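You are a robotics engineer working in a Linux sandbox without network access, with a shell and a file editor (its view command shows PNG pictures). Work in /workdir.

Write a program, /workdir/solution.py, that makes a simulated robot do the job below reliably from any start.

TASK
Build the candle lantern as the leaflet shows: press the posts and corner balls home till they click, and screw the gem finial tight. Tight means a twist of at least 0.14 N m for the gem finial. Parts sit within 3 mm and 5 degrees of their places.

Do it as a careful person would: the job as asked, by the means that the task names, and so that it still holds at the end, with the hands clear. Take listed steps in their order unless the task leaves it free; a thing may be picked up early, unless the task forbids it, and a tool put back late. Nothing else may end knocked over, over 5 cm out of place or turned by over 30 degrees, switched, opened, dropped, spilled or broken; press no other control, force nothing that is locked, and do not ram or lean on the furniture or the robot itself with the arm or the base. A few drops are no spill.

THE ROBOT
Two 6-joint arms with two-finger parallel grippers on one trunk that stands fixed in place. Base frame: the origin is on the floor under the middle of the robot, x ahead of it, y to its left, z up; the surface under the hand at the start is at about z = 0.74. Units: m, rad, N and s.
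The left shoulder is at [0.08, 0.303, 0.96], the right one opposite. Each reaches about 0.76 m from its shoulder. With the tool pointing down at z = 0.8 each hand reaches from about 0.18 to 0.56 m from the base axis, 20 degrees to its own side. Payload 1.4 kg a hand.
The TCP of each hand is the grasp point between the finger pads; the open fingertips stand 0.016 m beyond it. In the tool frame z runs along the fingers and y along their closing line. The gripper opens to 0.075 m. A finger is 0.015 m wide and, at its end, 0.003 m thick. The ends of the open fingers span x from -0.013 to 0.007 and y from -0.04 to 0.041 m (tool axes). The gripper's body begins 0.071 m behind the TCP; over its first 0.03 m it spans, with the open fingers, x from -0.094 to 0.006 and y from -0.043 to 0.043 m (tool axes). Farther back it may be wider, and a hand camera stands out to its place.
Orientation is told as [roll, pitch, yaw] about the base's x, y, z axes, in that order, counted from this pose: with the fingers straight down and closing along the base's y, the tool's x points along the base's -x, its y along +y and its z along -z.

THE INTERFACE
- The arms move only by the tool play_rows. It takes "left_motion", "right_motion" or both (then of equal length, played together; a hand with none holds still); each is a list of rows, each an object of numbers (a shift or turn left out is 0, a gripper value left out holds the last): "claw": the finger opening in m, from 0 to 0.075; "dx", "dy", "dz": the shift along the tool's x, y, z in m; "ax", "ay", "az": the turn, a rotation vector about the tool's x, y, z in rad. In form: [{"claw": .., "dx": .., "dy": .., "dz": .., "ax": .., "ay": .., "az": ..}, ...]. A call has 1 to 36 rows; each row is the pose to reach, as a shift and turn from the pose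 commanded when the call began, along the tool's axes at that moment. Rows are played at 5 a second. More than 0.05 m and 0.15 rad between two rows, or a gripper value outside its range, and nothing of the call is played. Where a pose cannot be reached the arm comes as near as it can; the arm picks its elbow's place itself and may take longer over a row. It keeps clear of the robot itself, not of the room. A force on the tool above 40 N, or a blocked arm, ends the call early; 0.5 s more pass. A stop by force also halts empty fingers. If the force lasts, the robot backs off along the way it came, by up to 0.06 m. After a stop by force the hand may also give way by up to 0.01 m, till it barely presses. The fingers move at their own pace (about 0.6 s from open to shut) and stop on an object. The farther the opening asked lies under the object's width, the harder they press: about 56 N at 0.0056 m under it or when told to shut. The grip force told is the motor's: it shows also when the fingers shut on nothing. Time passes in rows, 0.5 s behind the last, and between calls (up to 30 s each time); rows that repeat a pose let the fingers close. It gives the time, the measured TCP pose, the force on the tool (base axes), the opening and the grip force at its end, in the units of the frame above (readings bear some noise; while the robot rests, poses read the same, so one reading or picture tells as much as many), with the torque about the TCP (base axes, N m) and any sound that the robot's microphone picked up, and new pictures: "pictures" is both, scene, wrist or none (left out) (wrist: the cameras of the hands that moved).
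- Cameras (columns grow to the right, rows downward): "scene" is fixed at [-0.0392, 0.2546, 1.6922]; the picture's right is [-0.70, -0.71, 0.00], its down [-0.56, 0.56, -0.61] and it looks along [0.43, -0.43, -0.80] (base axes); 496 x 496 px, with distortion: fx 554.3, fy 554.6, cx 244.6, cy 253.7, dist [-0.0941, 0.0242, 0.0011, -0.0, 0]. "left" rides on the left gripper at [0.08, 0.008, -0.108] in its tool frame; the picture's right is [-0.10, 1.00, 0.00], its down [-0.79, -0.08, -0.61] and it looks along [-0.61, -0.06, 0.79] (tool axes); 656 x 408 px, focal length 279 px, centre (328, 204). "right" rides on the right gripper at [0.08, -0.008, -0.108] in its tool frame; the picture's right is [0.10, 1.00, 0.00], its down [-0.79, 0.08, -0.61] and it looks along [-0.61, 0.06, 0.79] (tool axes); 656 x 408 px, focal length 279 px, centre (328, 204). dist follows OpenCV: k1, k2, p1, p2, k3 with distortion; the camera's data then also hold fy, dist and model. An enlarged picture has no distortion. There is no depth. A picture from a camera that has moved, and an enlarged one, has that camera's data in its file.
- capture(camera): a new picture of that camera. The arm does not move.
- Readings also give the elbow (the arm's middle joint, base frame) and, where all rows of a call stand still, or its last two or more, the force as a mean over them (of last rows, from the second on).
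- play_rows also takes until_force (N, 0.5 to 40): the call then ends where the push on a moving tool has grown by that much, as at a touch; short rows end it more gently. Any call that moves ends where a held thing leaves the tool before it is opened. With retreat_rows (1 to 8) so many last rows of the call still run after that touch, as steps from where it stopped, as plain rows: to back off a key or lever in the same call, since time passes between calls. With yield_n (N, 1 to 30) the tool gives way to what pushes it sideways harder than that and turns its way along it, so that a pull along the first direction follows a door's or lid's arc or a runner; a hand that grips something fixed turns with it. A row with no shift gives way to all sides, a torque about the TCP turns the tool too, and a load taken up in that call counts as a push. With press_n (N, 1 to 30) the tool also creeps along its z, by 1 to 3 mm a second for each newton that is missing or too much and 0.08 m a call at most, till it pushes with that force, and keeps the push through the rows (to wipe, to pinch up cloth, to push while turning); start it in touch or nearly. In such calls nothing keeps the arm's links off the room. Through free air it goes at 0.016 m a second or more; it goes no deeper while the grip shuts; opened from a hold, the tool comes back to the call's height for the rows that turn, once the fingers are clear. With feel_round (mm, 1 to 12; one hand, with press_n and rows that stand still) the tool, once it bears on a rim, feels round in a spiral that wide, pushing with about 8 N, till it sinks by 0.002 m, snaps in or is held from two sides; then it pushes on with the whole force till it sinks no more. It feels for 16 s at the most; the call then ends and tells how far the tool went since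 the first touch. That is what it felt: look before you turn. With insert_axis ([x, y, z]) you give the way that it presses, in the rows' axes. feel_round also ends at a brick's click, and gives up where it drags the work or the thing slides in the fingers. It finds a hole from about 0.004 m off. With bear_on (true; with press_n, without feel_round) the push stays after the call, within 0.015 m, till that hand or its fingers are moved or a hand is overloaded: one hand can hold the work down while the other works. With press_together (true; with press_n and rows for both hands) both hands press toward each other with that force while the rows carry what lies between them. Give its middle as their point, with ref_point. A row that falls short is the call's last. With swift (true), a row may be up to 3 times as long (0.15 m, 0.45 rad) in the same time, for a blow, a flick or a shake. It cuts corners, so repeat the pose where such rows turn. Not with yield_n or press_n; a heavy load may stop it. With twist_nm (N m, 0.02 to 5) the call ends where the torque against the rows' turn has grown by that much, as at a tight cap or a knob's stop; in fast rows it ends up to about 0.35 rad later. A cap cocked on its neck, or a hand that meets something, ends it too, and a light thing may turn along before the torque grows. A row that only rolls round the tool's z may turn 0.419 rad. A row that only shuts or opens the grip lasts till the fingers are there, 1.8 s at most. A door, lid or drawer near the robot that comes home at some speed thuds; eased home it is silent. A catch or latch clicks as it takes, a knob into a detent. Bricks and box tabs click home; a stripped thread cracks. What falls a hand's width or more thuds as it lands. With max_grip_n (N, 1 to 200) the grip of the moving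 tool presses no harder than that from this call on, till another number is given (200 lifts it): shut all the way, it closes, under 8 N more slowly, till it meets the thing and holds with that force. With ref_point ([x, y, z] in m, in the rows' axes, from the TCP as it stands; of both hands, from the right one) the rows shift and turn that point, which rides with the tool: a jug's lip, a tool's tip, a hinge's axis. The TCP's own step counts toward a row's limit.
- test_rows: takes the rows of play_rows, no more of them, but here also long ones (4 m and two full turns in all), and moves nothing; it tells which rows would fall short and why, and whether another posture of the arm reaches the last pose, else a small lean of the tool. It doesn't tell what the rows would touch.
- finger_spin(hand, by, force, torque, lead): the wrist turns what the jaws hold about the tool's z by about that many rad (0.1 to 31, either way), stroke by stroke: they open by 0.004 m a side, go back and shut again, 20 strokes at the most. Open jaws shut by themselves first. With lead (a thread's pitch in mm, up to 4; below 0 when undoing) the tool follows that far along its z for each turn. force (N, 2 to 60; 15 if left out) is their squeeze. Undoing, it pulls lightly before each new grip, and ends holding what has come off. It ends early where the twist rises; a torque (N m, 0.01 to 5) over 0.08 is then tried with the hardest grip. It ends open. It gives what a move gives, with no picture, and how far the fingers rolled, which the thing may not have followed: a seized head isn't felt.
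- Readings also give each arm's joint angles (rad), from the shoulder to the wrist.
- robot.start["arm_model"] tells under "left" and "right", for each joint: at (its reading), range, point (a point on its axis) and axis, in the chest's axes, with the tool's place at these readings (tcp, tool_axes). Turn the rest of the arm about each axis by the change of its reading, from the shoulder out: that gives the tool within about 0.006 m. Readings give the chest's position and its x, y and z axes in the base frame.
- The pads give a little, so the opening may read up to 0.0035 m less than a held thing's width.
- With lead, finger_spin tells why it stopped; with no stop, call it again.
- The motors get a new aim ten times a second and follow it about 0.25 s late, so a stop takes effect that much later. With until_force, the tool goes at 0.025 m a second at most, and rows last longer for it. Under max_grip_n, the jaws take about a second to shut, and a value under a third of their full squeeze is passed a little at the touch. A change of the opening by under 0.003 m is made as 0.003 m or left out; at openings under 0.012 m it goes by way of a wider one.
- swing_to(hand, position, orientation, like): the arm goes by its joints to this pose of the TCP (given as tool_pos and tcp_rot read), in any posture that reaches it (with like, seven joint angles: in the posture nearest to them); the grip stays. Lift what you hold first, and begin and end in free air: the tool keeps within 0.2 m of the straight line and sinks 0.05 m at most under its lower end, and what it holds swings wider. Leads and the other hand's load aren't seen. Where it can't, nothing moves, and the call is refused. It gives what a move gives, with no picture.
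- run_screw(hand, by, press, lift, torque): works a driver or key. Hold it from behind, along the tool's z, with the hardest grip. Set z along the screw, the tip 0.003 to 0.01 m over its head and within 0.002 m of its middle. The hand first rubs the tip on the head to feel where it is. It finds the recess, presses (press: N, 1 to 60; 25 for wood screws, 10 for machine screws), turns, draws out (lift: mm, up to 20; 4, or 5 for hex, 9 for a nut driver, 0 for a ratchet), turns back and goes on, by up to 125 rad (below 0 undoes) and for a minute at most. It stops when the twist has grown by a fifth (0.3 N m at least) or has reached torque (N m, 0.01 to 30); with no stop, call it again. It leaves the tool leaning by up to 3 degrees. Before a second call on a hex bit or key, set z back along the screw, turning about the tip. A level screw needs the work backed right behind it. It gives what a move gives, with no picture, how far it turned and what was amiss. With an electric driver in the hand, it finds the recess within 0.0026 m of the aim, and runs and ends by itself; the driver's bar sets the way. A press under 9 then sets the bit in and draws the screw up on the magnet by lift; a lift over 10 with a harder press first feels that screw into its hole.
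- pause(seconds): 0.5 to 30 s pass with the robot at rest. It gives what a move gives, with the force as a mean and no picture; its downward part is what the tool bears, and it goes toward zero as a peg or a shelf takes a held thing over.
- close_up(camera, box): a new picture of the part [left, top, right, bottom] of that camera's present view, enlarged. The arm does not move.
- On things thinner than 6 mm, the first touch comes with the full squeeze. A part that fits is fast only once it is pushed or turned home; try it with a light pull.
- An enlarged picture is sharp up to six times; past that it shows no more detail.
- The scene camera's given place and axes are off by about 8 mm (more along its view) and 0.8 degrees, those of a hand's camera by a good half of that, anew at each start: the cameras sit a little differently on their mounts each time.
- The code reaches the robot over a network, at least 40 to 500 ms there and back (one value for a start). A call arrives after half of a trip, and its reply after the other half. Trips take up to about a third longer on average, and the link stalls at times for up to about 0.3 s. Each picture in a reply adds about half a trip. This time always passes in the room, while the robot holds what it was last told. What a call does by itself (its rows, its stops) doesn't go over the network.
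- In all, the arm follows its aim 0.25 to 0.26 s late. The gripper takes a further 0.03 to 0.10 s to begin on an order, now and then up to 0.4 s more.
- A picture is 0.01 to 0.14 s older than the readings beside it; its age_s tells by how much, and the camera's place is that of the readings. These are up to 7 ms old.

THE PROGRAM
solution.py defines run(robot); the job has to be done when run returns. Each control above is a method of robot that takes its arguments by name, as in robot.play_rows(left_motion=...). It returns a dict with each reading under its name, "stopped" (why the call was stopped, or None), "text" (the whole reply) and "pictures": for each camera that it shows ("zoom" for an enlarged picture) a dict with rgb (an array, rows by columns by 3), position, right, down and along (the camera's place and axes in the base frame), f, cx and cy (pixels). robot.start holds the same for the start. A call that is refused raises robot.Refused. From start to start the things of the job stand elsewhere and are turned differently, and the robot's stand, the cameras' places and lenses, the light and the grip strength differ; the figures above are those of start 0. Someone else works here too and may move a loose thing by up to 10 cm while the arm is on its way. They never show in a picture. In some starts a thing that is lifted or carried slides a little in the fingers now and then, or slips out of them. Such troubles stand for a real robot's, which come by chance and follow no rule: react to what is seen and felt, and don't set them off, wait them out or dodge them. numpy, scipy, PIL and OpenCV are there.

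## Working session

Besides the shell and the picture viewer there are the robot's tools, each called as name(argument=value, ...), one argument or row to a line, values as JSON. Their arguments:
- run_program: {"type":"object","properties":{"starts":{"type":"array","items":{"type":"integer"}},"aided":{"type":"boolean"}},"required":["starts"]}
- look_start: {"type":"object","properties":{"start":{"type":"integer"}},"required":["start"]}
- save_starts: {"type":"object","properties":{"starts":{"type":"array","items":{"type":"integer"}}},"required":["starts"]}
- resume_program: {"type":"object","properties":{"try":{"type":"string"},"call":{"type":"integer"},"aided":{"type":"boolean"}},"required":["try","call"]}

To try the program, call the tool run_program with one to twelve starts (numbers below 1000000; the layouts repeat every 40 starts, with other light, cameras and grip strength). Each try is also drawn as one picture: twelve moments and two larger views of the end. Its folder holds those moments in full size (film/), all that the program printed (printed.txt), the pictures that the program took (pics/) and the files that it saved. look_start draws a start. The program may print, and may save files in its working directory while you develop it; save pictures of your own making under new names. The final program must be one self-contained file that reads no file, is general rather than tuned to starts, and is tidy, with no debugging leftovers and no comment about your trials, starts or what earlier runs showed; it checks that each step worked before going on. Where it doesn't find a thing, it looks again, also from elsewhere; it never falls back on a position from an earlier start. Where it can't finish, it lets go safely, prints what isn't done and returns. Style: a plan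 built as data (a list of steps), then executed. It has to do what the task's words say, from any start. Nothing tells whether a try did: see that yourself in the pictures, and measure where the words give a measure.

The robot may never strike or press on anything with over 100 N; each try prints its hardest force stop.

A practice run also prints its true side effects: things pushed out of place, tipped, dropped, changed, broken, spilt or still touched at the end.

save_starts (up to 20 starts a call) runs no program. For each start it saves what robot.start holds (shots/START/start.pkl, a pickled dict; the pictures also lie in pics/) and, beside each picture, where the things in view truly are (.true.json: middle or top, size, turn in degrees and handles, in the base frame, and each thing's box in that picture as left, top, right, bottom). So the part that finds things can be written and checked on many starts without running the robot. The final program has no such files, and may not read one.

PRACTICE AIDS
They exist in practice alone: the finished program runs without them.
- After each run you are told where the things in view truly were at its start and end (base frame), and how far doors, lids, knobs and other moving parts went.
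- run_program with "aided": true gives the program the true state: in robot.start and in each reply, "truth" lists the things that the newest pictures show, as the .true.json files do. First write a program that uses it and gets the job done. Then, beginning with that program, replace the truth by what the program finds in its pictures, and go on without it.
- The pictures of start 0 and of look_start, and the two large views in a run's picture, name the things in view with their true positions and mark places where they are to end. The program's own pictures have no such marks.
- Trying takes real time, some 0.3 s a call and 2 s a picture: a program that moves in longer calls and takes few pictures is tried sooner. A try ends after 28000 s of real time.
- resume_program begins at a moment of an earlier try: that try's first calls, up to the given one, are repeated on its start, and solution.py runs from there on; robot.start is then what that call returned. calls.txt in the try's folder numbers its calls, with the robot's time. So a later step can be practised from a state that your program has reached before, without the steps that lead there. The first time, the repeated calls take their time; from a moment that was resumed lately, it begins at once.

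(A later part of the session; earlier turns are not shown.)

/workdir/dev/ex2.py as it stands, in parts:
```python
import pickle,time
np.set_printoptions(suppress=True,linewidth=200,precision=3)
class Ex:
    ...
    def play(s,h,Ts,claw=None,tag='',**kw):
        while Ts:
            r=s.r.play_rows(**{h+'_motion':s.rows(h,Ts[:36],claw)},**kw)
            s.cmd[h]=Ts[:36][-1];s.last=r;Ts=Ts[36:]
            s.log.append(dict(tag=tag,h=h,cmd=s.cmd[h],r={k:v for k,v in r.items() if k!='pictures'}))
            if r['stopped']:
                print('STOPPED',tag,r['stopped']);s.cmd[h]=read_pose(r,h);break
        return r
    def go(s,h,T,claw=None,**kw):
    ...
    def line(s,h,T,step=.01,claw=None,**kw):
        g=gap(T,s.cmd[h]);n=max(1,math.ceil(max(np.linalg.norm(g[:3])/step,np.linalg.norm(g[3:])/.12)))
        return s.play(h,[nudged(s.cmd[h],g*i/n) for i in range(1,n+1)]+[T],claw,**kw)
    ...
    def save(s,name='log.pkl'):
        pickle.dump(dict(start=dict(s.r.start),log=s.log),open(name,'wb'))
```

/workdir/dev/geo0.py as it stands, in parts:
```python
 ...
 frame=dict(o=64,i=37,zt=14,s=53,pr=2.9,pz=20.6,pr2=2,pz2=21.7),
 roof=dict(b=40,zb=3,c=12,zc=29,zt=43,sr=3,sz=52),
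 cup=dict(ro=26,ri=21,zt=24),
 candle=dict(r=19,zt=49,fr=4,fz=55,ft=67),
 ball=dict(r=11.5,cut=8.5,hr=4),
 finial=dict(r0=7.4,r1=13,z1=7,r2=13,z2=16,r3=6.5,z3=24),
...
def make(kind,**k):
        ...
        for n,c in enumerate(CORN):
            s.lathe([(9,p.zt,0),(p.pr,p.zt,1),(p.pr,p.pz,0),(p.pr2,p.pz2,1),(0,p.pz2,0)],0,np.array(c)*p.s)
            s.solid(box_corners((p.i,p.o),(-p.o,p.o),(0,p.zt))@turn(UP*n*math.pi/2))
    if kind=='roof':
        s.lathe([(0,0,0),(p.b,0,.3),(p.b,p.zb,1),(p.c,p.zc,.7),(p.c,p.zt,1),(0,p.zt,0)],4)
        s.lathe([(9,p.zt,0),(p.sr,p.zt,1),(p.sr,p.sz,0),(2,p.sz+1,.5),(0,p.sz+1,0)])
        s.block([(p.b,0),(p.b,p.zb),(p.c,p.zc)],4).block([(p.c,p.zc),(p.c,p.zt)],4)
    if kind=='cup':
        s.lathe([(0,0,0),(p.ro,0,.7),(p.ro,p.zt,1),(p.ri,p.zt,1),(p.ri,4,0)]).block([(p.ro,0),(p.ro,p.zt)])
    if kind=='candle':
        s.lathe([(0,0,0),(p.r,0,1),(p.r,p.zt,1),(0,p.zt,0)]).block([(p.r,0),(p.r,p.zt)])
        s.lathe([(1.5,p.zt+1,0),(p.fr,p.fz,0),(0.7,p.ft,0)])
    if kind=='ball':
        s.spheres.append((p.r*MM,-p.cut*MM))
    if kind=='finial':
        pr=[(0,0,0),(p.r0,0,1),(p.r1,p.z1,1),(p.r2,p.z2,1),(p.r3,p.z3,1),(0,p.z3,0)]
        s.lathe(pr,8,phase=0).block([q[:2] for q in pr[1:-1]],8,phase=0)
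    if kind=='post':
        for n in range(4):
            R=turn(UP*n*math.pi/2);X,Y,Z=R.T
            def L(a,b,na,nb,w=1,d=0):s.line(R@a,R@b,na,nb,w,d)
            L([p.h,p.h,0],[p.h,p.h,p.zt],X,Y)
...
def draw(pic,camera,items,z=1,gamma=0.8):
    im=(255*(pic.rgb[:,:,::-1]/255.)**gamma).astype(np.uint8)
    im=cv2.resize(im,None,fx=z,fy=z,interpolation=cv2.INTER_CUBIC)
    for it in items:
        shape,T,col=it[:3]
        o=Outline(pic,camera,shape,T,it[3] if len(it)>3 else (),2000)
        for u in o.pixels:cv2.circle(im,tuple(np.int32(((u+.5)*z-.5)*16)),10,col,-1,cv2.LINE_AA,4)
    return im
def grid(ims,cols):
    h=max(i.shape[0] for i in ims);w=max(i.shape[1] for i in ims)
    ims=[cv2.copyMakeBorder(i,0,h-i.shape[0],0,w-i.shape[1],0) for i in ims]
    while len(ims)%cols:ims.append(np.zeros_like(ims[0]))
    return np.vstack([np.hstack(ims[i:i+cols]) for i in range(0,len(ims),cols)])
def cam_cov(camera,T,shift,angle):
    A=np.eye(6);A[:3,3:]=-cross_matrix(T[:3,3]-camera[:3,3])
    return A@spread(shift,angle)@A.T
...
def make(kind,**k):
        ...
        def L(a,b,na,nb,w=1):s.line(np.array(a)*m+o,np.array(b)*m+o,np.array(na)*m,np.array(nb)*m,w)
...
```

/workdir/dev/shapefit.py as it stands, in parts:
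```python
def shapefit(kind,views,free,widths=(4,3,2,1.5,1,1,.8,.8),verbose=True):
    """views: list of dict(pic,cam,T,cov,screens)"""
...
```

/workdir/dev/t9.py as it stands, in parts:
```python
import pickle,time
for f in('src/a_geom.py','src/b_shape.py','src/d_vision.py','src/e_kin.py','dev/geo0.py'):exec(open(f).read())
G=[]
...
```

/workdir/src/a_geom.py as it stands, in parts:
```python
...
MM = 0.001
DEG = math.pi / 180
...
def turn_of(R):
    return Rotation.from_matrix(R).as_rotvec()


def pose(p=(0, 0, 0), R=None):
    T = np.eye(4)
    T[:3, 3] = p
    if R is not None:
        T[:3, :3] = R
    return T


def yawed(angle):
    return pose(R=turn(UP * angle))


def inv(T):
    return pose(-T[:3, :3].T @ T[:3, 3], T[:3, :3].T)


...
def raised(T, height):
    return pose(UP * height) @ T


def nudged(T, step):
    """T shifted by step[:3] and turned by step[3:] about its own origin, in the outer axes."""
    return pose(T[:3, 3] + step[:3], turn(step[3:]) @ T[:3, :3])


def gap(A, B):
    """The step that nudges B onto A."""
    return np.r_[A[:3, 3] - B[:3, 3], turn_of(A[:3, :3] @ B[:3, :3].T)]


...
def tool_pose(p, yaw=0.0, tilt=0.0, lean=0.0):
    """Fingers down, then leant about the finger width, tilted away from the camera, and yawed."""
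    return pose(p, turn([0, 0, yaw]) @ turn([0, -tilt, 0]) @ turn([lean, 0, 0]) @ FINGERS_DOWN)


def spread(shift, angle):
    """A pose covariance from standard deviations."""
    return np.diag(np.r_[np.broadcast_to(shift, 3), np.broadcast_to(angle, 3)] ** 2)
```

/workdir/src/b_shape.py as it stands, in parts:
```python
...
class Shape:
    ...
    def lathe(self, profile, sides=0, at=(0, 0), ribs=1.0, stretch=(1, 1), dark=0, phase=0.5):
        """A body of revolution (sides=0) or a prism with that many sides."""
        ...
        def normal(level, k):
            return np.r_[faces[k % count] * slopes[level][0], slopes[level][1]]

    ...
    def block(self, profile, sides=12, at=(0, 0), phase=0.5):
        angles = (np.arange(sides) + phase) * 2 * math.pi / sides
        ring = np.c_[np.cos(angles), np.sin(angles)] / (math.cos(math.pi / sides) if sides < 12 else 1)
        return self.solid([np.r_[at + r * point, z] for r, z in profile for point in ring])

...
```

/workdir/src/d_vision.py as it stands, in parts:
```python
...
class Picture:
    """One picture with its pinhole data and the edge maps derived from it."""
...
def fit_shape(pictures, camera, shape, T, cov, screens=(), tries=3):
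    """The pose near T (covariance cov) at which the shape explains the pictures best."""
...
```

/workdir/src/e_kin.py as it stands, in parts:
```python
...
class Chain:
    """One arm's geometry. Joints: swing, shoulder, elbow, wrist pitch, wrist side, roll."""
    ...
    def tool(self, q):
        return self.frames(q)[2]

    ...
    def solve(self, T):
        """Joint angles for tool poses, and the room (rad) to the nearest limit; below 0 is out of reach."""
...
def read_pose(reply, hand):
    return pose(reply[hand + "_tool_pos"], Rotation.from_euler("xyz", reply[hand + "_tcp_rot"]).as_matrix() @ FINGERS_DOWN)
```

View /workdir/tmp/a.png

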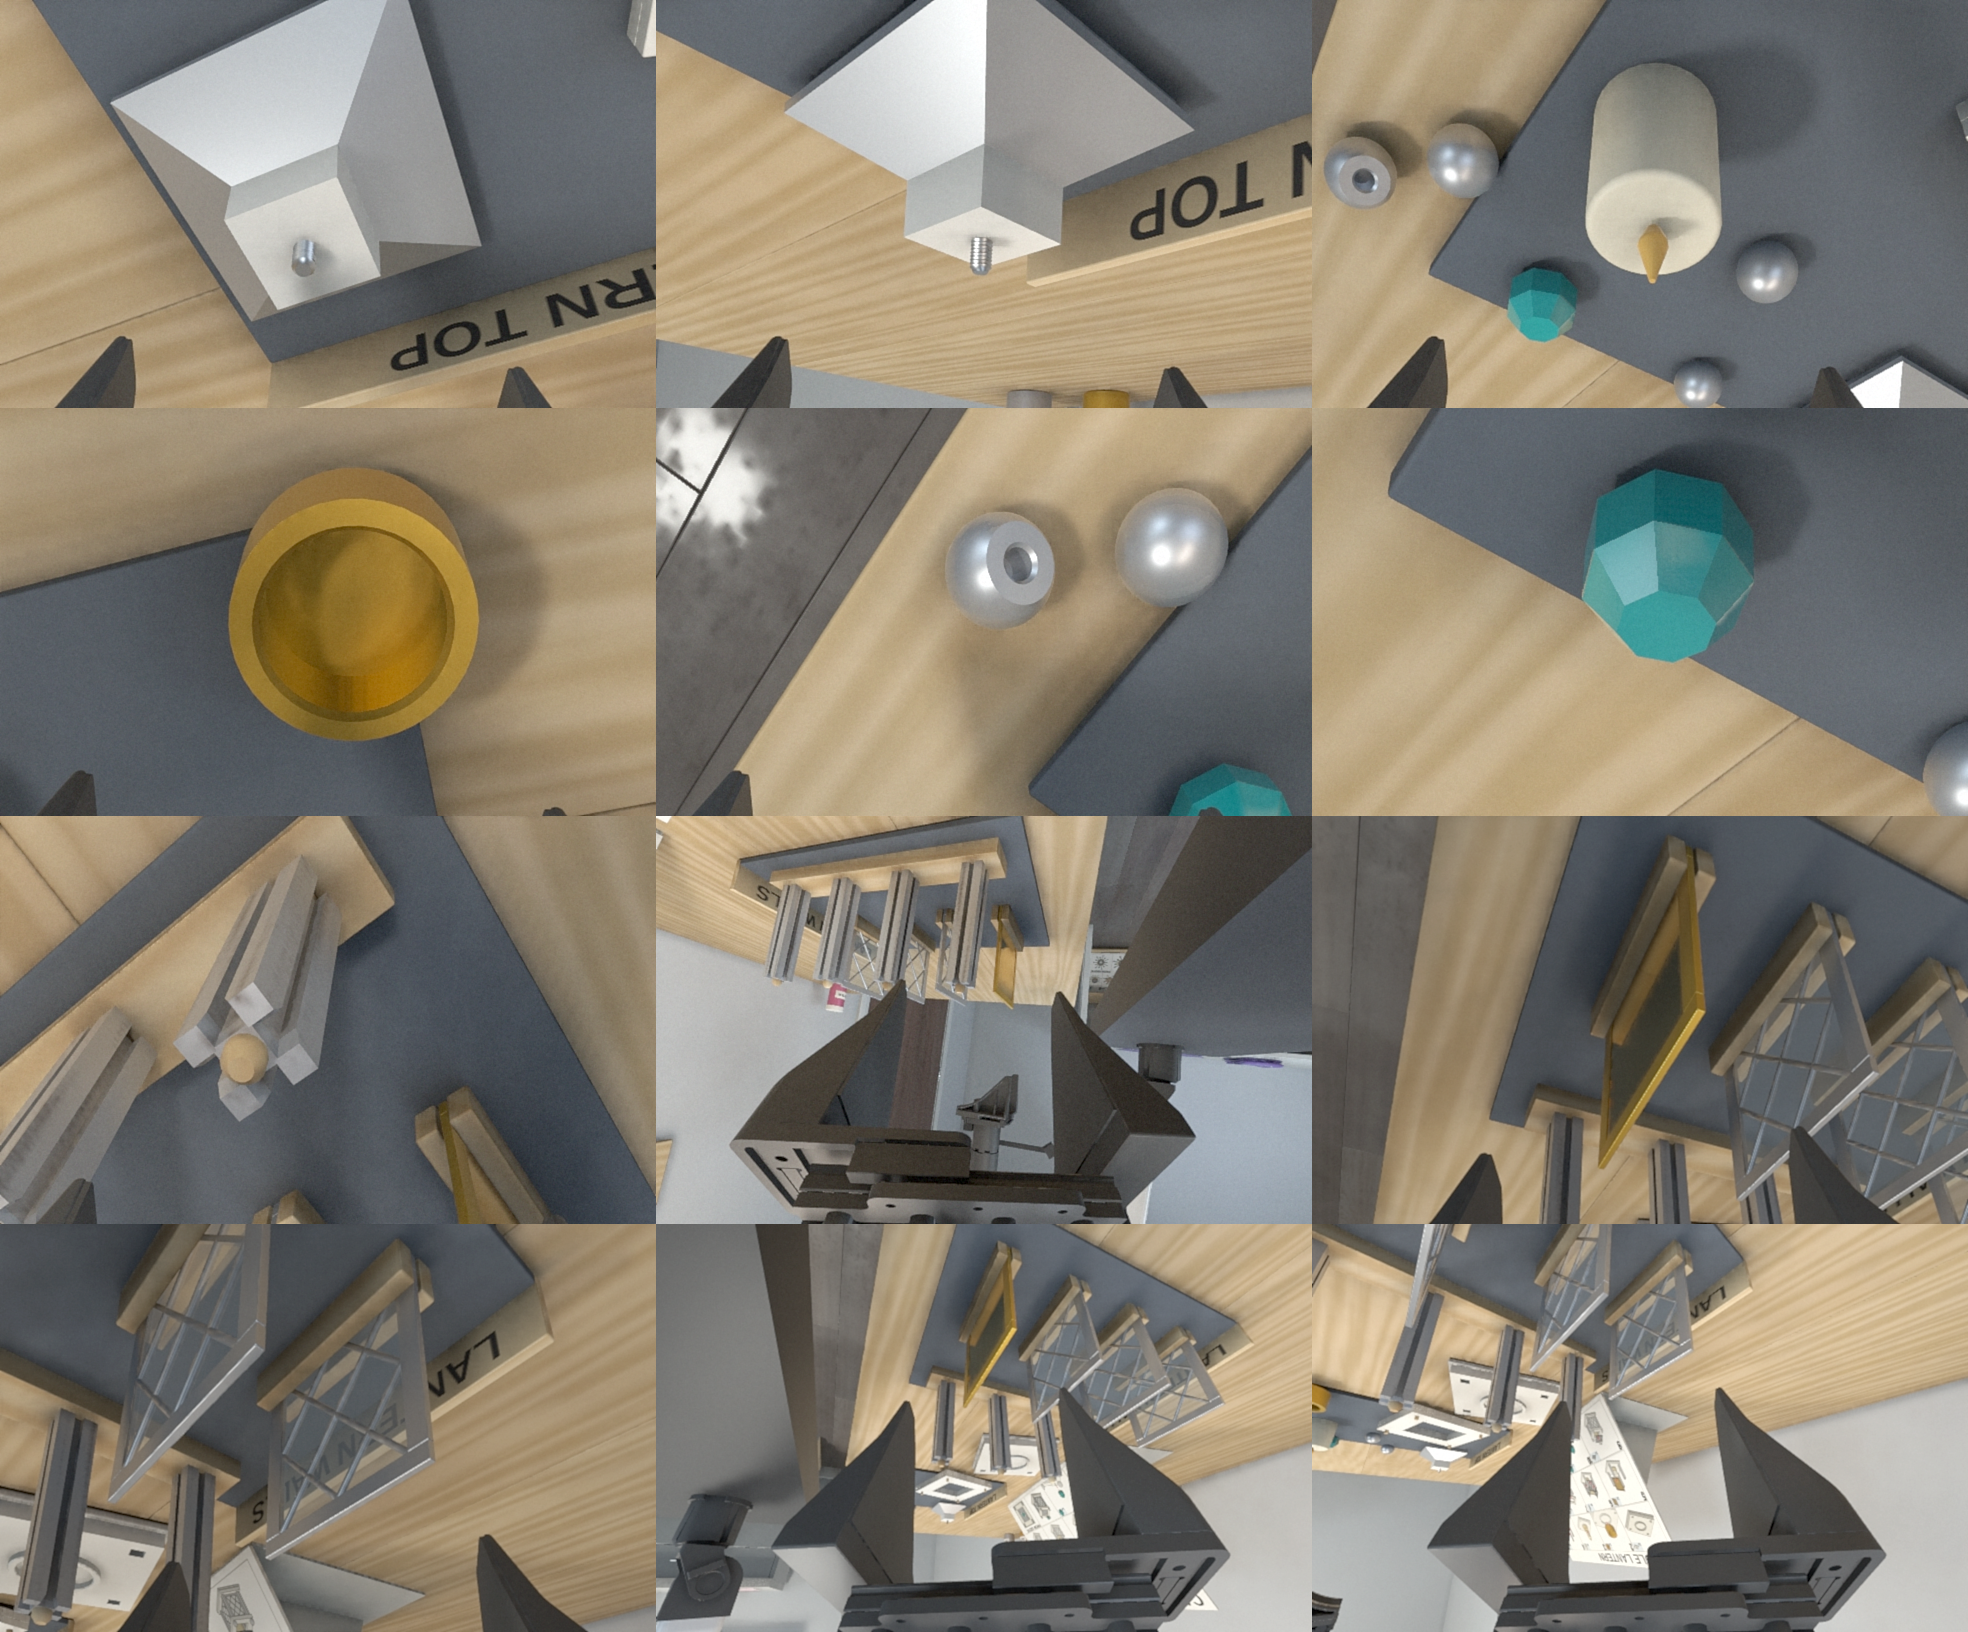

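```bash
cd /workdir && python3 - <<'E'
s=open('dev/geo0.py').read()
s=s.replace("""s.spheres.append((p.r*MM,-p.cut*MM))""","""s.spheres.append((p.r*MM,-p.cut*MM));fr=math.sqrt(p.r**2-p.cut**2);s.spacing=1
        s.lathe([(p.hr2,0,0),(p.hr2,-p.cut+p.hz,1),(p.hr,-p.cut,1),(fr,-p.cut,1),(p.r,-2,0)],ribs=0)""").replace("ball=dict(r=11.5,cut=8.5,hr=4)","ball=dict(r=11.5,cut=8,hr=4.2,hr2=3.2,hz=1)")
s=s.replace("roof=dict(b=40,zb=3,c=12,zc=29,zt=43,sr=3,sz=52)","roof=dict(b=40,zb=2,c=13,zc=26,zt=40,sr=2.5,sz=47)")
s=s.replace("(p.ri,p.zt,1),(p.ri,4,0)]).block([(p.ro","(p.ri,p.zt,1),(p.ri2,p.z2,1),(p.ri2,4,0)]).block([(p.ro").replace("cup=dict(ro=26,ri=21,zt=24)","cup=dict(ro=26,ri=21,zt=24,ri2=20,z2=22.5)").replace("(p.ri2,4,0)]).block([(p.ro,0),(p.ro,p.zt)])","(p.ri2,4,0)]).block([(p.ro,0),(p.ro,p.zt-3)])")
open('dev/geo0.py','w').write(s)
E
cat > dev/t10.py <<'E'
import pickle,time
for f in('src/a_geom.py','src/b_shape.py','src/d_vision.py','src/e_kin.py','dev/geo0.py','dev/shapefit.py'):exec(open(f).read())
D=pickle.load(open('runs/004_start0/log.pkl','rb'));L=D['log']
ims=[]
def job(kind,idx,T,free,ang=3):
    views=[];s=make(kind)
    for i in idx:
        pic=Picture(L[i]['pic']);cam=pic.read_pose;cov=cam_cov(cam,T,5*MM,2.5*DEG)+spread(1*MM,ang*DEG)
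        f=fit_shape([pic],cam,s,T,cov,tries=6);print(f.support,gap(f.T,T)/[MM,MM,MM,DEG,DEG,DEG])
        views.append(dict(pic=pic,cam=cam,T=f.T,T0=T,cov=cov))
    par=shapefit(kind,views,free.split(),widths=(8,6,4,3,2,1.5,1,1,.8,.8))
    for v in views:
        print(gap(v['T'],T)/[MM,MM,MM,DEG,DEG,DEG]);ims.append(draw(v['pic'],v['cam'],[(make(kind,**par),v['T'],(0,0,255))]))
job('roof',(24,29),pose([.483,-.562,.753]),'zb c zc zt sr sz')
job('finial',(49,44,34),pose([.298,-.585,.748]),'r0 z1 r2 z2 r3')
job('cup',(39,),pose([.275,-.359,.748]),'ri ri2')
job('candle',(34,),pose([.289,-.499,.748]),'zt fr fz')
job('post',(54,59),pose([.296,-.044,.762])@yawed(2*DEG),'g g2 zf zt dr dz dr2 dz2')
cv2.imwrite('tmp/a.png',grid(ims,3))
E
python3 dev/t10.py
```

```text
0.5008821771116866 [-2.829  1.507  5.337  1.261  0.     0.211]
0.46142774309753926 [ 2.149 -0.084 -6.568  0.666  0.68   0.877]
roof sup 0.86 {'zb': 0.0, 'c': 15.04, 'zc': 18.0, 'zt': 33.94, 'sr': 2.08, 'sz': 41.82}
[-2.892  1.647  7.766  1.039  0.437  0.092]
[-2.036  4.119  0.664  0.348  0.868  0.734]
0.4320156385897205 [-1.978  8.904  1.313  3.921  2.356  1.144]
0.6394523610398408 [-2.469  6.91   9.369  1.759  5.161 -1.374]
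0.4511704091814512 [-2.866  9.819  0.665  0.274  0.808  0.755]
finial sup 0.70 {'r0': 7.82, 'z1': 4.9, 'r2': 13.12, 'z2': 15.81, 'r3': 7.52}
[ 0.173  5.708 -1.579  1.657  1.099  0.767]
[ 0.75   6.379  6.708  1.357  0.989 -0.127]
[-0.67   4.952 -4.408  1.64   1.218  0.142]
0.6794192968372254 [-4.197  3.47   2.149  1.206  0.394  0.091]
cup sup 0.82 {'ri': 21.11, 'ri2': 21.6}
[-4.151  3.468  2.191  1.173  0.336  0.095]
0.6185560959256158 [-1.453  6.143 -3.816  1.035  0.316  0.273]
candle sup 0.81 {'zt': 45.72, 'fr': 4.71, 'fz': 50.13}
[-1.94   6.6   -0.214  1.243  0.816  0.322]
0.638428967408215 [-5.077 -6.658  5.267  0.522  2.343  0.72 ]
0.6840643385213566 [-4.442 -7.385 -1.355 -0.079  2.116  0.948]
post sup 0.53 {'g': 1.15, 'g2': 3.54, 'zf': 89.94, 'zt': 97.82, 'dr': 3.98, 'dz': 102.93, 'dr2': 2.18, 'dz2': 103.85}
[-5.115 -6.668  5.743  0.579  2.283  0.651]
[ -2.286  -4.891  -2.291  -0.691   2.291 -11.359]
```

View /workdir/tmp/a.png

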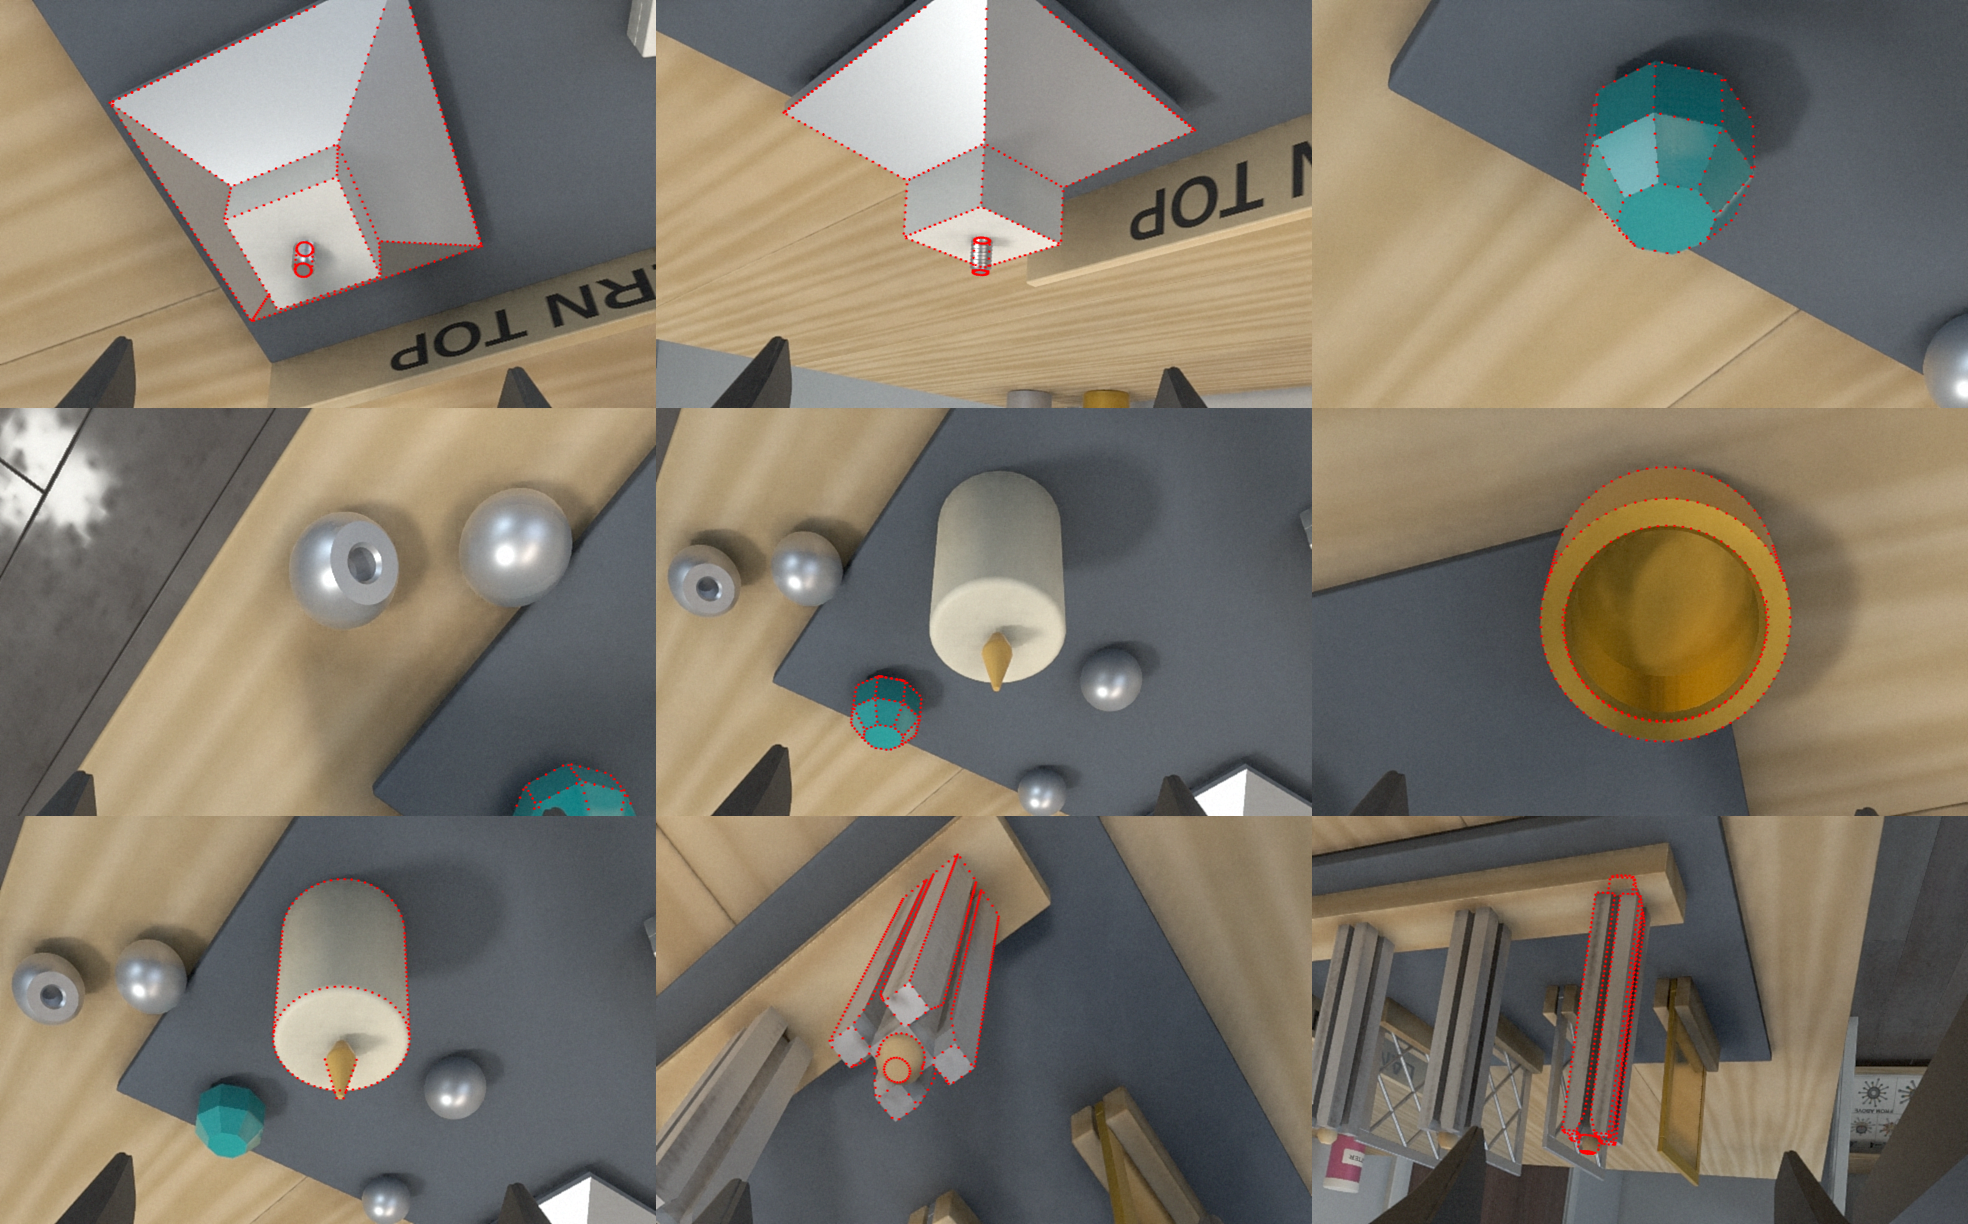

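```bash
cd /workdir
cat > dev/e7.py <<'E'
def run(robot):
    x=Ex(robot);rng=np.random.default_rng(0);h='right';k=x.k[h];out=[]
    for P in(tool_pose([.38,-.2,.93],.2),tool_pose([.55,-.1,.96],.9,.6)):
        x.go(h,P);q0=k.solve(P)[0];c=q0.copy()
        for amp,n in((.006,30),(.02,20)):
          v=rng.choice([-1,1],6)
          for i in range(n):
            v=np.where(np.abs(c-q0)>.025,-np.sign(c-q0),v)
            c=c+v*amp*rng.uniform(.2,1,6)
            r=x.play(h,[k.tool(c)]);q=k.solve(read_pose(r,h))[0]
            out.append(np.r_[c-q0,q-q0,r['t']])
        r=robot.pause(seconds=2);out.append(np.r_[c-q0,k.solve(read_pose(r,h))[0]-q0,r['t']])
    np.save('fr.npy',np.array(out));print(list(r.keys()),r['text'])
E
cat src/a_geom.py src/e_kin.py dev/ex2.py dev/e7.py > solution.py
```

```text
(no output)
```

run_program(
  starts=[3,5],
)

```text
start 3: the program ran to its end; ended at 93 s after 104 calls; force stops 0; side effects: none; picture: runs/009_start3/film.png
truly, at the start (base frame, m): lantern plinth middle [0.377, -0.105, 0.753], turned 30.0 degrees; mirror pane middle [0.25, 0.169, 0.797], turned -90.0 degrees; lattice pane middle [0.318, 0.169, 0.797], turned -90.0 degrees; lattice pane middle [0.386, 0.17, 0.797], turned -90.0 degrees; lattice pane middle [0.454, 0.171, 0.797], turned -90.0 degrees; candle cup middle [0.248, -0.285, 0.76], turned -147.0 degrees; battery candle middle [0.241, -0.382, 0.781], turned -22.0 degrees; top frame middle [0.39, -0.297, 0.759], turned 76.0 degrees; lantern roof middle [0.463, -0.474, 0.774], turned -89.0 degrees; grooved post middle [0.253, 0.049, 0.808], turned -90.0 degrees; grooved post middle [0.321, 0.049, 0.808], turned -90.0 degrees; grooved post middle [0.389, 0.05, 0.808], turned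 -90.0 degrees; grooved post middle [0.457, 0.051, 0.808], turned -90.0 degrees; gem finial middle [0.221, -0.462, 0.76], turned -90.0 degrees; corner ball middle [0.35, -0.465, 0.758], turned 141.0 degrees; corner ball middle [0.305, -0.422, 0.758], turned -80.0 degrees
truly, at the end (base frame, m): lantern plinth middle [0.377, -0.105, 0.753], turned 30.0 degrees; mirror pane middle [0.25, 0.169, 0.797], turned -90.0 degrees; lattice pane middle [0.318, 0.169, 0.797], turned -90.0 degrees; lattice pane middle [0.386, 0.17, 0.797], turned -90.0 degrees; lattice pane middle [0.454, 0.171, 0.797], turned -90.0 degrees; candle cup middle [0.248, -0.285, 0.76], turned -147.0 degrees; battery candle middle [0.241, -0.382, 0.781], turned -22.0 degrees; top frame middle [0.39, -0.297, 0.759], turned 76.0 degrees; lantern roof middle [0.463, -0.474, 0.774], turned -89.0 degrees; grooved post middle [0.253, 0.049, 0.808], turned -90.0 degrees; grooved post middle [0.321, 0.049, 0.808], turned -90.0 degrees; grooved post middle [0.389, 0.05, 0.808], turned -90.0 degrees; grooved post middle [0.457, 0.051, 0.808], turned -90.0 degrees; gem finial middle [0.221, -0.462, 0.76], turned -90.0 degrees; corner ball middle [0.35, -0.465, 0.758], turned 141.0 degrees; corner ball middle [0.305, -0.422, 0.758], turned -80.0 degrees
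['stopped', 'text', 't', 'left_tool_pos', 'left_tcp_rot', 'left_force', 'left_mean force', 'left_torque', 'left_opening', 'left_finger_force', 'left_joint angles', 'left_elbow', 'right_tool_pos', 'right_tcp_rot', 'right_force', 'right_mean force', 'right_torque', 'right_opening', 'right_finger_force', 'right_joint angles', 'right_elbow', 'chest position', 'chest axes', 'pictures'] t: 93.1
left_tool_pos: [0.2737, -0.0024, 0.9628]
left_tcp_rot: [-0.004, -0.005, -0.004]
left_force: [-0.5, 0.1, 0.1]
left_mean force: [0.1, 0.06, 0.01]
left_torque: [-0.01, 0.0, -0.01]
left_opening: 0.075
left_finger_force: 0.0
left_joint angles: [0.867, 0.489, 0.0, 1.281, 1.365, 1.573, 0.862]
left_elbow: [0.1527, 0.1901, 1.1931]
right_tool_pos: [0.546, -0.0953, 0.9617]
right_tcp_rot: [-0.014, -0.592, 0.896]
right_force: [-1.8, -0.5, -0.5]
right_mean force: [-2.74, -0.69, -0.81]
right_torque: [0.01, 0.06, 0.03]
right_opening: 0.075
right_finger_force: 0.1
right_joint angles: [0.347, 0.696, 0.0, 1.014, 0.904, 1.288, -0.468]
right_elbow: [0.2381, -0.236, 1.1629]
chest position: [-0.0002, 0.0001, 0.96]
chest axes: [[1.0, 0.0, 0.0], [0.0, 1.0, 0.0], [0.0, 0.0, 1.0]]

start 5: the program ran to its end; ended at 101 s after 104 calls; force stops 0; side effects: none; picture: runs/009_start5/film.png
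truly, at the start (base frame, m): lantern plinth middle [0.446, -0.132, 0.753], turned -7.0 degrees; mirror pane middle [0.227, 0.16, 0.797], turned -87.0 degrees; lattice pane middle [0.295, 0.164, 0.797], turned -87.0 degrees; lattice pane middle [0.363, 0.168, 0.797], turned -87.0 degrees; lattice pane middle [0.43, 0.172, 0.797], turned -87.0 degrees; candle cup middle [0.198, -0.252, 0.758], turned -41.0 degrees; battery candle middle [0.253, -0.375, 0.781], turned -90.0 degrees; top frame middle [0.403, -0.299, 0.759], turned -172.0 degrees; lantern roof middle [0.446, -0.46, 0.774], turned -176.0 degrees; grooved post middle [0.235, 0.04, 0.808], turned -87.0 degrees; grooved post middle [0.303, 0.044, 0.808], turned -87.0 degrees; grooved post middle [0.371, 0.048, 0.808], turned -87.0 degrees; grooved post middle [0.439, 0.052, 0.808], turned -87.0 degrees; gem finial middle [0.241, -0.446, 0.76], turned 83.0 degrees; corner ball middle [0.303, -0.437, 0.758], turned 127.0 degrees; corner ball middle [0.317, -0.504, 0.758], turned 11.0 degrees
truly, at the end (base frame, m): lantern plinth middle [0.446, -0.132, 0.753], turned -7.0 degrees; mirror pane middle [0.227, 0.16, 0.797], turned -87.0 degrees; lattice pane middle [0.295, 0.164, 0.797], turned -87.0 degrees; lattice pane middle [0.363, 0.168, 0.797], turned -87.0 degrees; lattice pane middle [0.43, 0.172, 0.797], turned -87.0 degrees; battery candle middle [0.253, -0.375, 0.781], turned -90.0 degrees; top frame middle [0.403, -0.299, 0.759], turned -172.0 degrees; lantern roof middle [0.446, -0.46, 0.774], turned -176.0 degrees; grooved post middle [0.235, 0.04, 0.808], turned -87.0 degrees; grooved post middle [0.303, 0.044, 0.808], turned -87.0 degrees; grooved post middle [0.371, 0.048, 0.808],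 turned -87.0 degrees; grooved post middle [0.439, 0.052, 0.808], turned -87.0 degrees; gem finial middle [0.241, -0.446, 0.76], turned 83.0 degrees; corner ball middle [0.303, -0.437, 0.758], turned 127.0 degrees; corner ball middle [0.317, -0.504, 0.758], turned 11.0 degrees; corner ball middle [0.363, -0.413, 0.758], turned -89.0 degrees
['stopped', 'text', 't', 'left_tool_pos', 'left_tcp_rot', 'left_force', 'left_mean force', 'left_torque', 'left_opening', 'left_finger_force', 'left_joint angles', 'left_elbow', 'right_tool_pos', 'right_tcp_rot', 'right_force', 'right_mean force', 'right_torque', 'right_opening', 'right_finger_force', 'right_joint angles', 'right_elbow', 'chest position', 'chest axes', 'pictures'] t: 101.2
left_tool_pos: [0.3047, 0.3867, 0.9597]
left_tcp_rot: [0.012, 0.004, 0.002]
left_force: [-0.7, 0.4, 1.0]
left_mean force: [0.0, -0.22, 0.0]
left_torque: [0.03, 0.0, 0.0]
left_opening: 0.0749
left_finger_force: 0.1
left_joint angles: [-0.284, 0.115, 0.0, 1.785, 1.243, 1.585, -0.283]
left_elbow: [0.108, 0.3142, 1.2221]
right_tool_pos: [0.5453, -0.0951, 0.9619]
right_tcp_rot: [-0.005, -0.588, 0.888]
right_force: [-2.8, -0.5, -0.5]
right_mean force: [-2.61, -0.53, -0.67]
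right_torque: [0.05, -0.01, 0.06]
right_opening: 0.0749
right_finger_force: 0.0
right_joint angles: [0.346, 0.7, 0.0, 1.005, 0.915, 1.285, -0.464]
right_elbow: [0.239, -0.235, 1.162]
chest position: [-0.0001, 0.0002, 0.96]
chest axes: [[1.0, 0.0, 0.0], [0.0, 1.0, 0.0], [0.0, 0.0, 1.0]]
```

```bash
cd /workdir && python3 -c "import matplotlib; print(matplotlib.__version__)"; python3 - <<'E'
import numpy as np,cv2
ims=[]
for st in(3,5):
    A=np.load(f'/workdir/runs/009_start{st}/fr.npy')*1000
    im=np.full((6*160,102*8,3),255,np.uint8)
    for j in range(6):
        y0=j*160+80;cv2.line(im,(0,y0),(900,y0),(200,200,200))
        for v in(-10,10):cv2.line(im,(0,y0-v*2),(900,y0-v*2),(230,230,230))
        for col,d in(((255,0,0),A[:,j]),((0,0,255),A[:,6+j]),((0,160,0),A[:,j]-A[:,6+j])):
            cv2.polylines(im,[np.int32(np.c_[np.arange(len(d))*8,y0-2*d])],False,col,1,cv2.LINE_AA)
    ims.append(im)
cv2.imwrite('/workdir/tmp/a.png',np.hstack(ims))
E
```

```text
Traceback (most recent call last):
  File "<string>", line 1, in <module>
    import matplotlib; print(matplotlib.__version__)
    ^^^^^^^^^^^^^^^^^
ModuleNotFoundError: No module named 'matplotlib'
```

View /workdir/tmp/a.png

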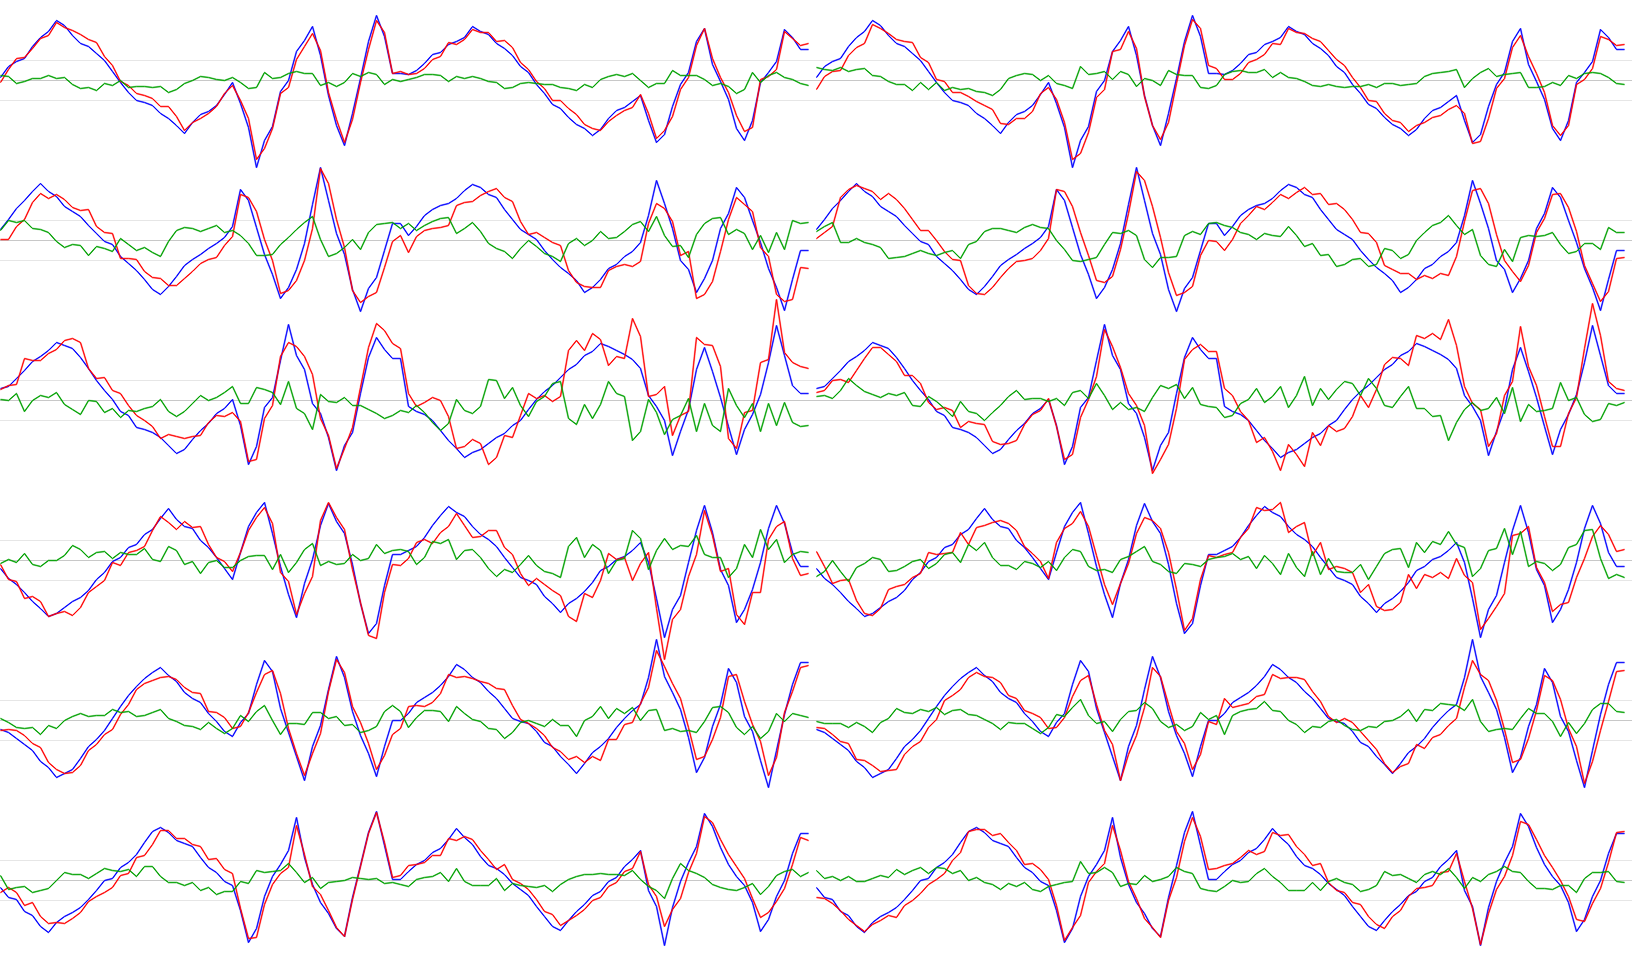

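```bash
cd /workdir && cat > dev/t11.py <<'E'
import pickle,time
for f in('src/a_geom.py','src/b_shape.py','src/d_vision.py','src/e_kin.py','dev/geo0.py'):exec(open(f).read())
U=np.array([MM]*3+[.001]*3)
D=pickle.load(open(f'runs/007_start3/log.pkl','rb'))
for h in('right','left'):
    ch=Chain(D['start']['arm_model'][h],np.array([0,0,.96]));sg=np.array([-1,1,1,1,-1,-1]) if h=='left' else 1
    E=[e for e in D['log'] if 'pic' in e and e['h']==h]
    cams=[pose(e['pic']['position'],Rotation.from_matrix(np.array([e['pic'][n] for n in('right','down','along')]).T).as_matrix()) for e in E]
    tools=[read_pose(e['r'],h) for e in E];qs=np.array([np.array(e['r'][h+'_joint angles'])[[0,1,3,4,5,6]]*sg for e in E])
    M=[inv(t)@c for t,c in zip(tools,cams)];g=np.array([gap(m,M[0]) for m in M]);print(h,'cam-tool',g.std(0)/U);print((g[:10]/U).round(1))
    Mm=nudged(M[0],g.mean(0));print(Mm[:3,3],turn_of(Mm[:3,:3]))
    qt=ch.solve(np.array(tools))[0];qc=ch.solve(np.array(cams)@inv(Mm))[0]
    print('q tool-joint',(qt-qs).mean(0),(qt-qs).std(0)*1e3,'q cam-joint',(qc-qs).std(0)*1e3)
    off=(qt-qs).mean(0);fk=ch.tool(qs+off)
    print('fk-tool',np.array([gap(a,b) for a,b in zip(fk,tools)]).std(0)/U,'fk-cam',np.array([gap(a,b@inv(Mm)) for a,b in zip(fk,cams)]).std(0)/U)
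E
python3 dev/t11.py
```

```text
right cam-tool [0.234 0.322 0.271 0.634 0.634 0.827]
[[ 0.   0.   0.   0.   0.   0. ]
 [ 0.   0.   0.  -0.  -0.   0. ]
 [-0.  -0.2  0.1 -0.  -0.4 -1.3]
 [-0.  -0.2  0.1 -0.  -0.4 -1.3]
 [ 0.4 -0.   0.1 -0.2  0.  -0.9]
 [ 0.4 -0.   0.1 -0.2  0.  -0.9]
 [ 0.4  0.1  0.1 -0.2 -0.2 -0.1]
 [ 0.4  0.1  0.1 -0.2 -0.2 -0.1]
 [ 0.1 -0.3  0.1  1.1 -0.4 -0.3]
 [-0.5 -0.4  0.3 -0.9 -1.1 -1.5]]
[ 0.08  -0.008 -0.108] [-0.533 -0.484  1.416]
q tool-joint [ 0.     0.001 -0.     0.    -1.571  0.   ] [0.749 1.026 1.329 1.151 0.845 0.966] q cam-joint [1.088 0.947 1.663 1.161 0.716 0.893]
fk-tool [0.261 0.266 0.325 0.949 1.108 1.036] fk-cam [0.339 0.373 0.359 0.847 1.161 0.993]
left cam-tool [0.225 0.278 0.295 0.758 0.972 0.57 ]
[[ 0.   0.   0.   0.   0.   0. ]
 [ 0.   0.   0.   0.   0.   0. ]
 [-0.  -0.1 -0.  -0.2  0.2 -0.2]
 [-0.  -0.1 -0.  -0.2  0.2 -0.2]
 [-0.  -0.1 -0.  -0.3  0.2 -0.3]
 [-0.  -0.1 -0.  -0.3  0.2 -0.3]
 [-0.   0.   0.  -0.3  0.2  1.6]
 [-0.   0.   0.  -0.3  0.2  1.6]
 [ 0.5  0.4 -0.8  1.2  1.   0.7]
 [ 0.8 -0.2 -1.5  1.3  1.5  1.8]]
[ 0.08   0.008 -0.108] [-0.496 -0.548  1.602]
q tool-joint [-0.    -0.    -0.     0.     1.571 -0.   ] [0.633 1.072 1.714 1.299 0.974 0.801] q cam-joint [0.74  1.614 3.354 1.753 0.58  0.696]
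fk-tool [0.26  0.235 0.321 1.08  0.949 0.971] fk-cam [0.359 0.348 0.404 1.075 0.956 0.822]
```

```bash
cd /workdir && cat > dev/e7.py <<'E'
def run(robot):
    x=Ex(robot);rng=np.random.default_rng(0);h='right';k=x.k[h]
    def e():
        g=gap(read_pose(x.last,h),P);return np.r_[g[:3]/MM,g[3:]/DEG]
    for P in(tool_pose([.38,-.2,.93],.2),tool_pose([.55,-.1,.96],.9,.6)):
        x.go(h,P);print('arrive',e())
        for i in range(3):x.play(h,[P]);print('same',e())
        for i in range(8):
            x.play(h,[nudged(P,np.r_[.001*(i+1),0,0,0,0,0])]);print('x+',i+1,e())
        for i in range(8):
            x.play(h,[nudged(P,np.r_[.008,0,-.002*(i+1),0,0,0])]*2);print('z-',2*i+2,e())
        for i in range(4):
            x.line(h,raised(P,.03));x.line(h,P,.005);print('reapproach',e())
        for i in range(6):
            t=nudged(P,np.r_[rng.normal(size=3)*.003,0,0,0]);o=[]
            for n in range(4):
                x.play(h,[nudged(x.cmd[h],gap(t,read_pose(x.last,h)))]);o.append(np.linalg.norm(gap(t,read_pose(x.last,h))[:3])/MM)
            print('servo',np.array(o))
E
cat src/a_geom.py src/e_kin.py dev/ex2.py dev/e7.py > solution.py; sed -i 's/precision=3)/precision=1)/' solution.py
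```

```text
(no output)
```

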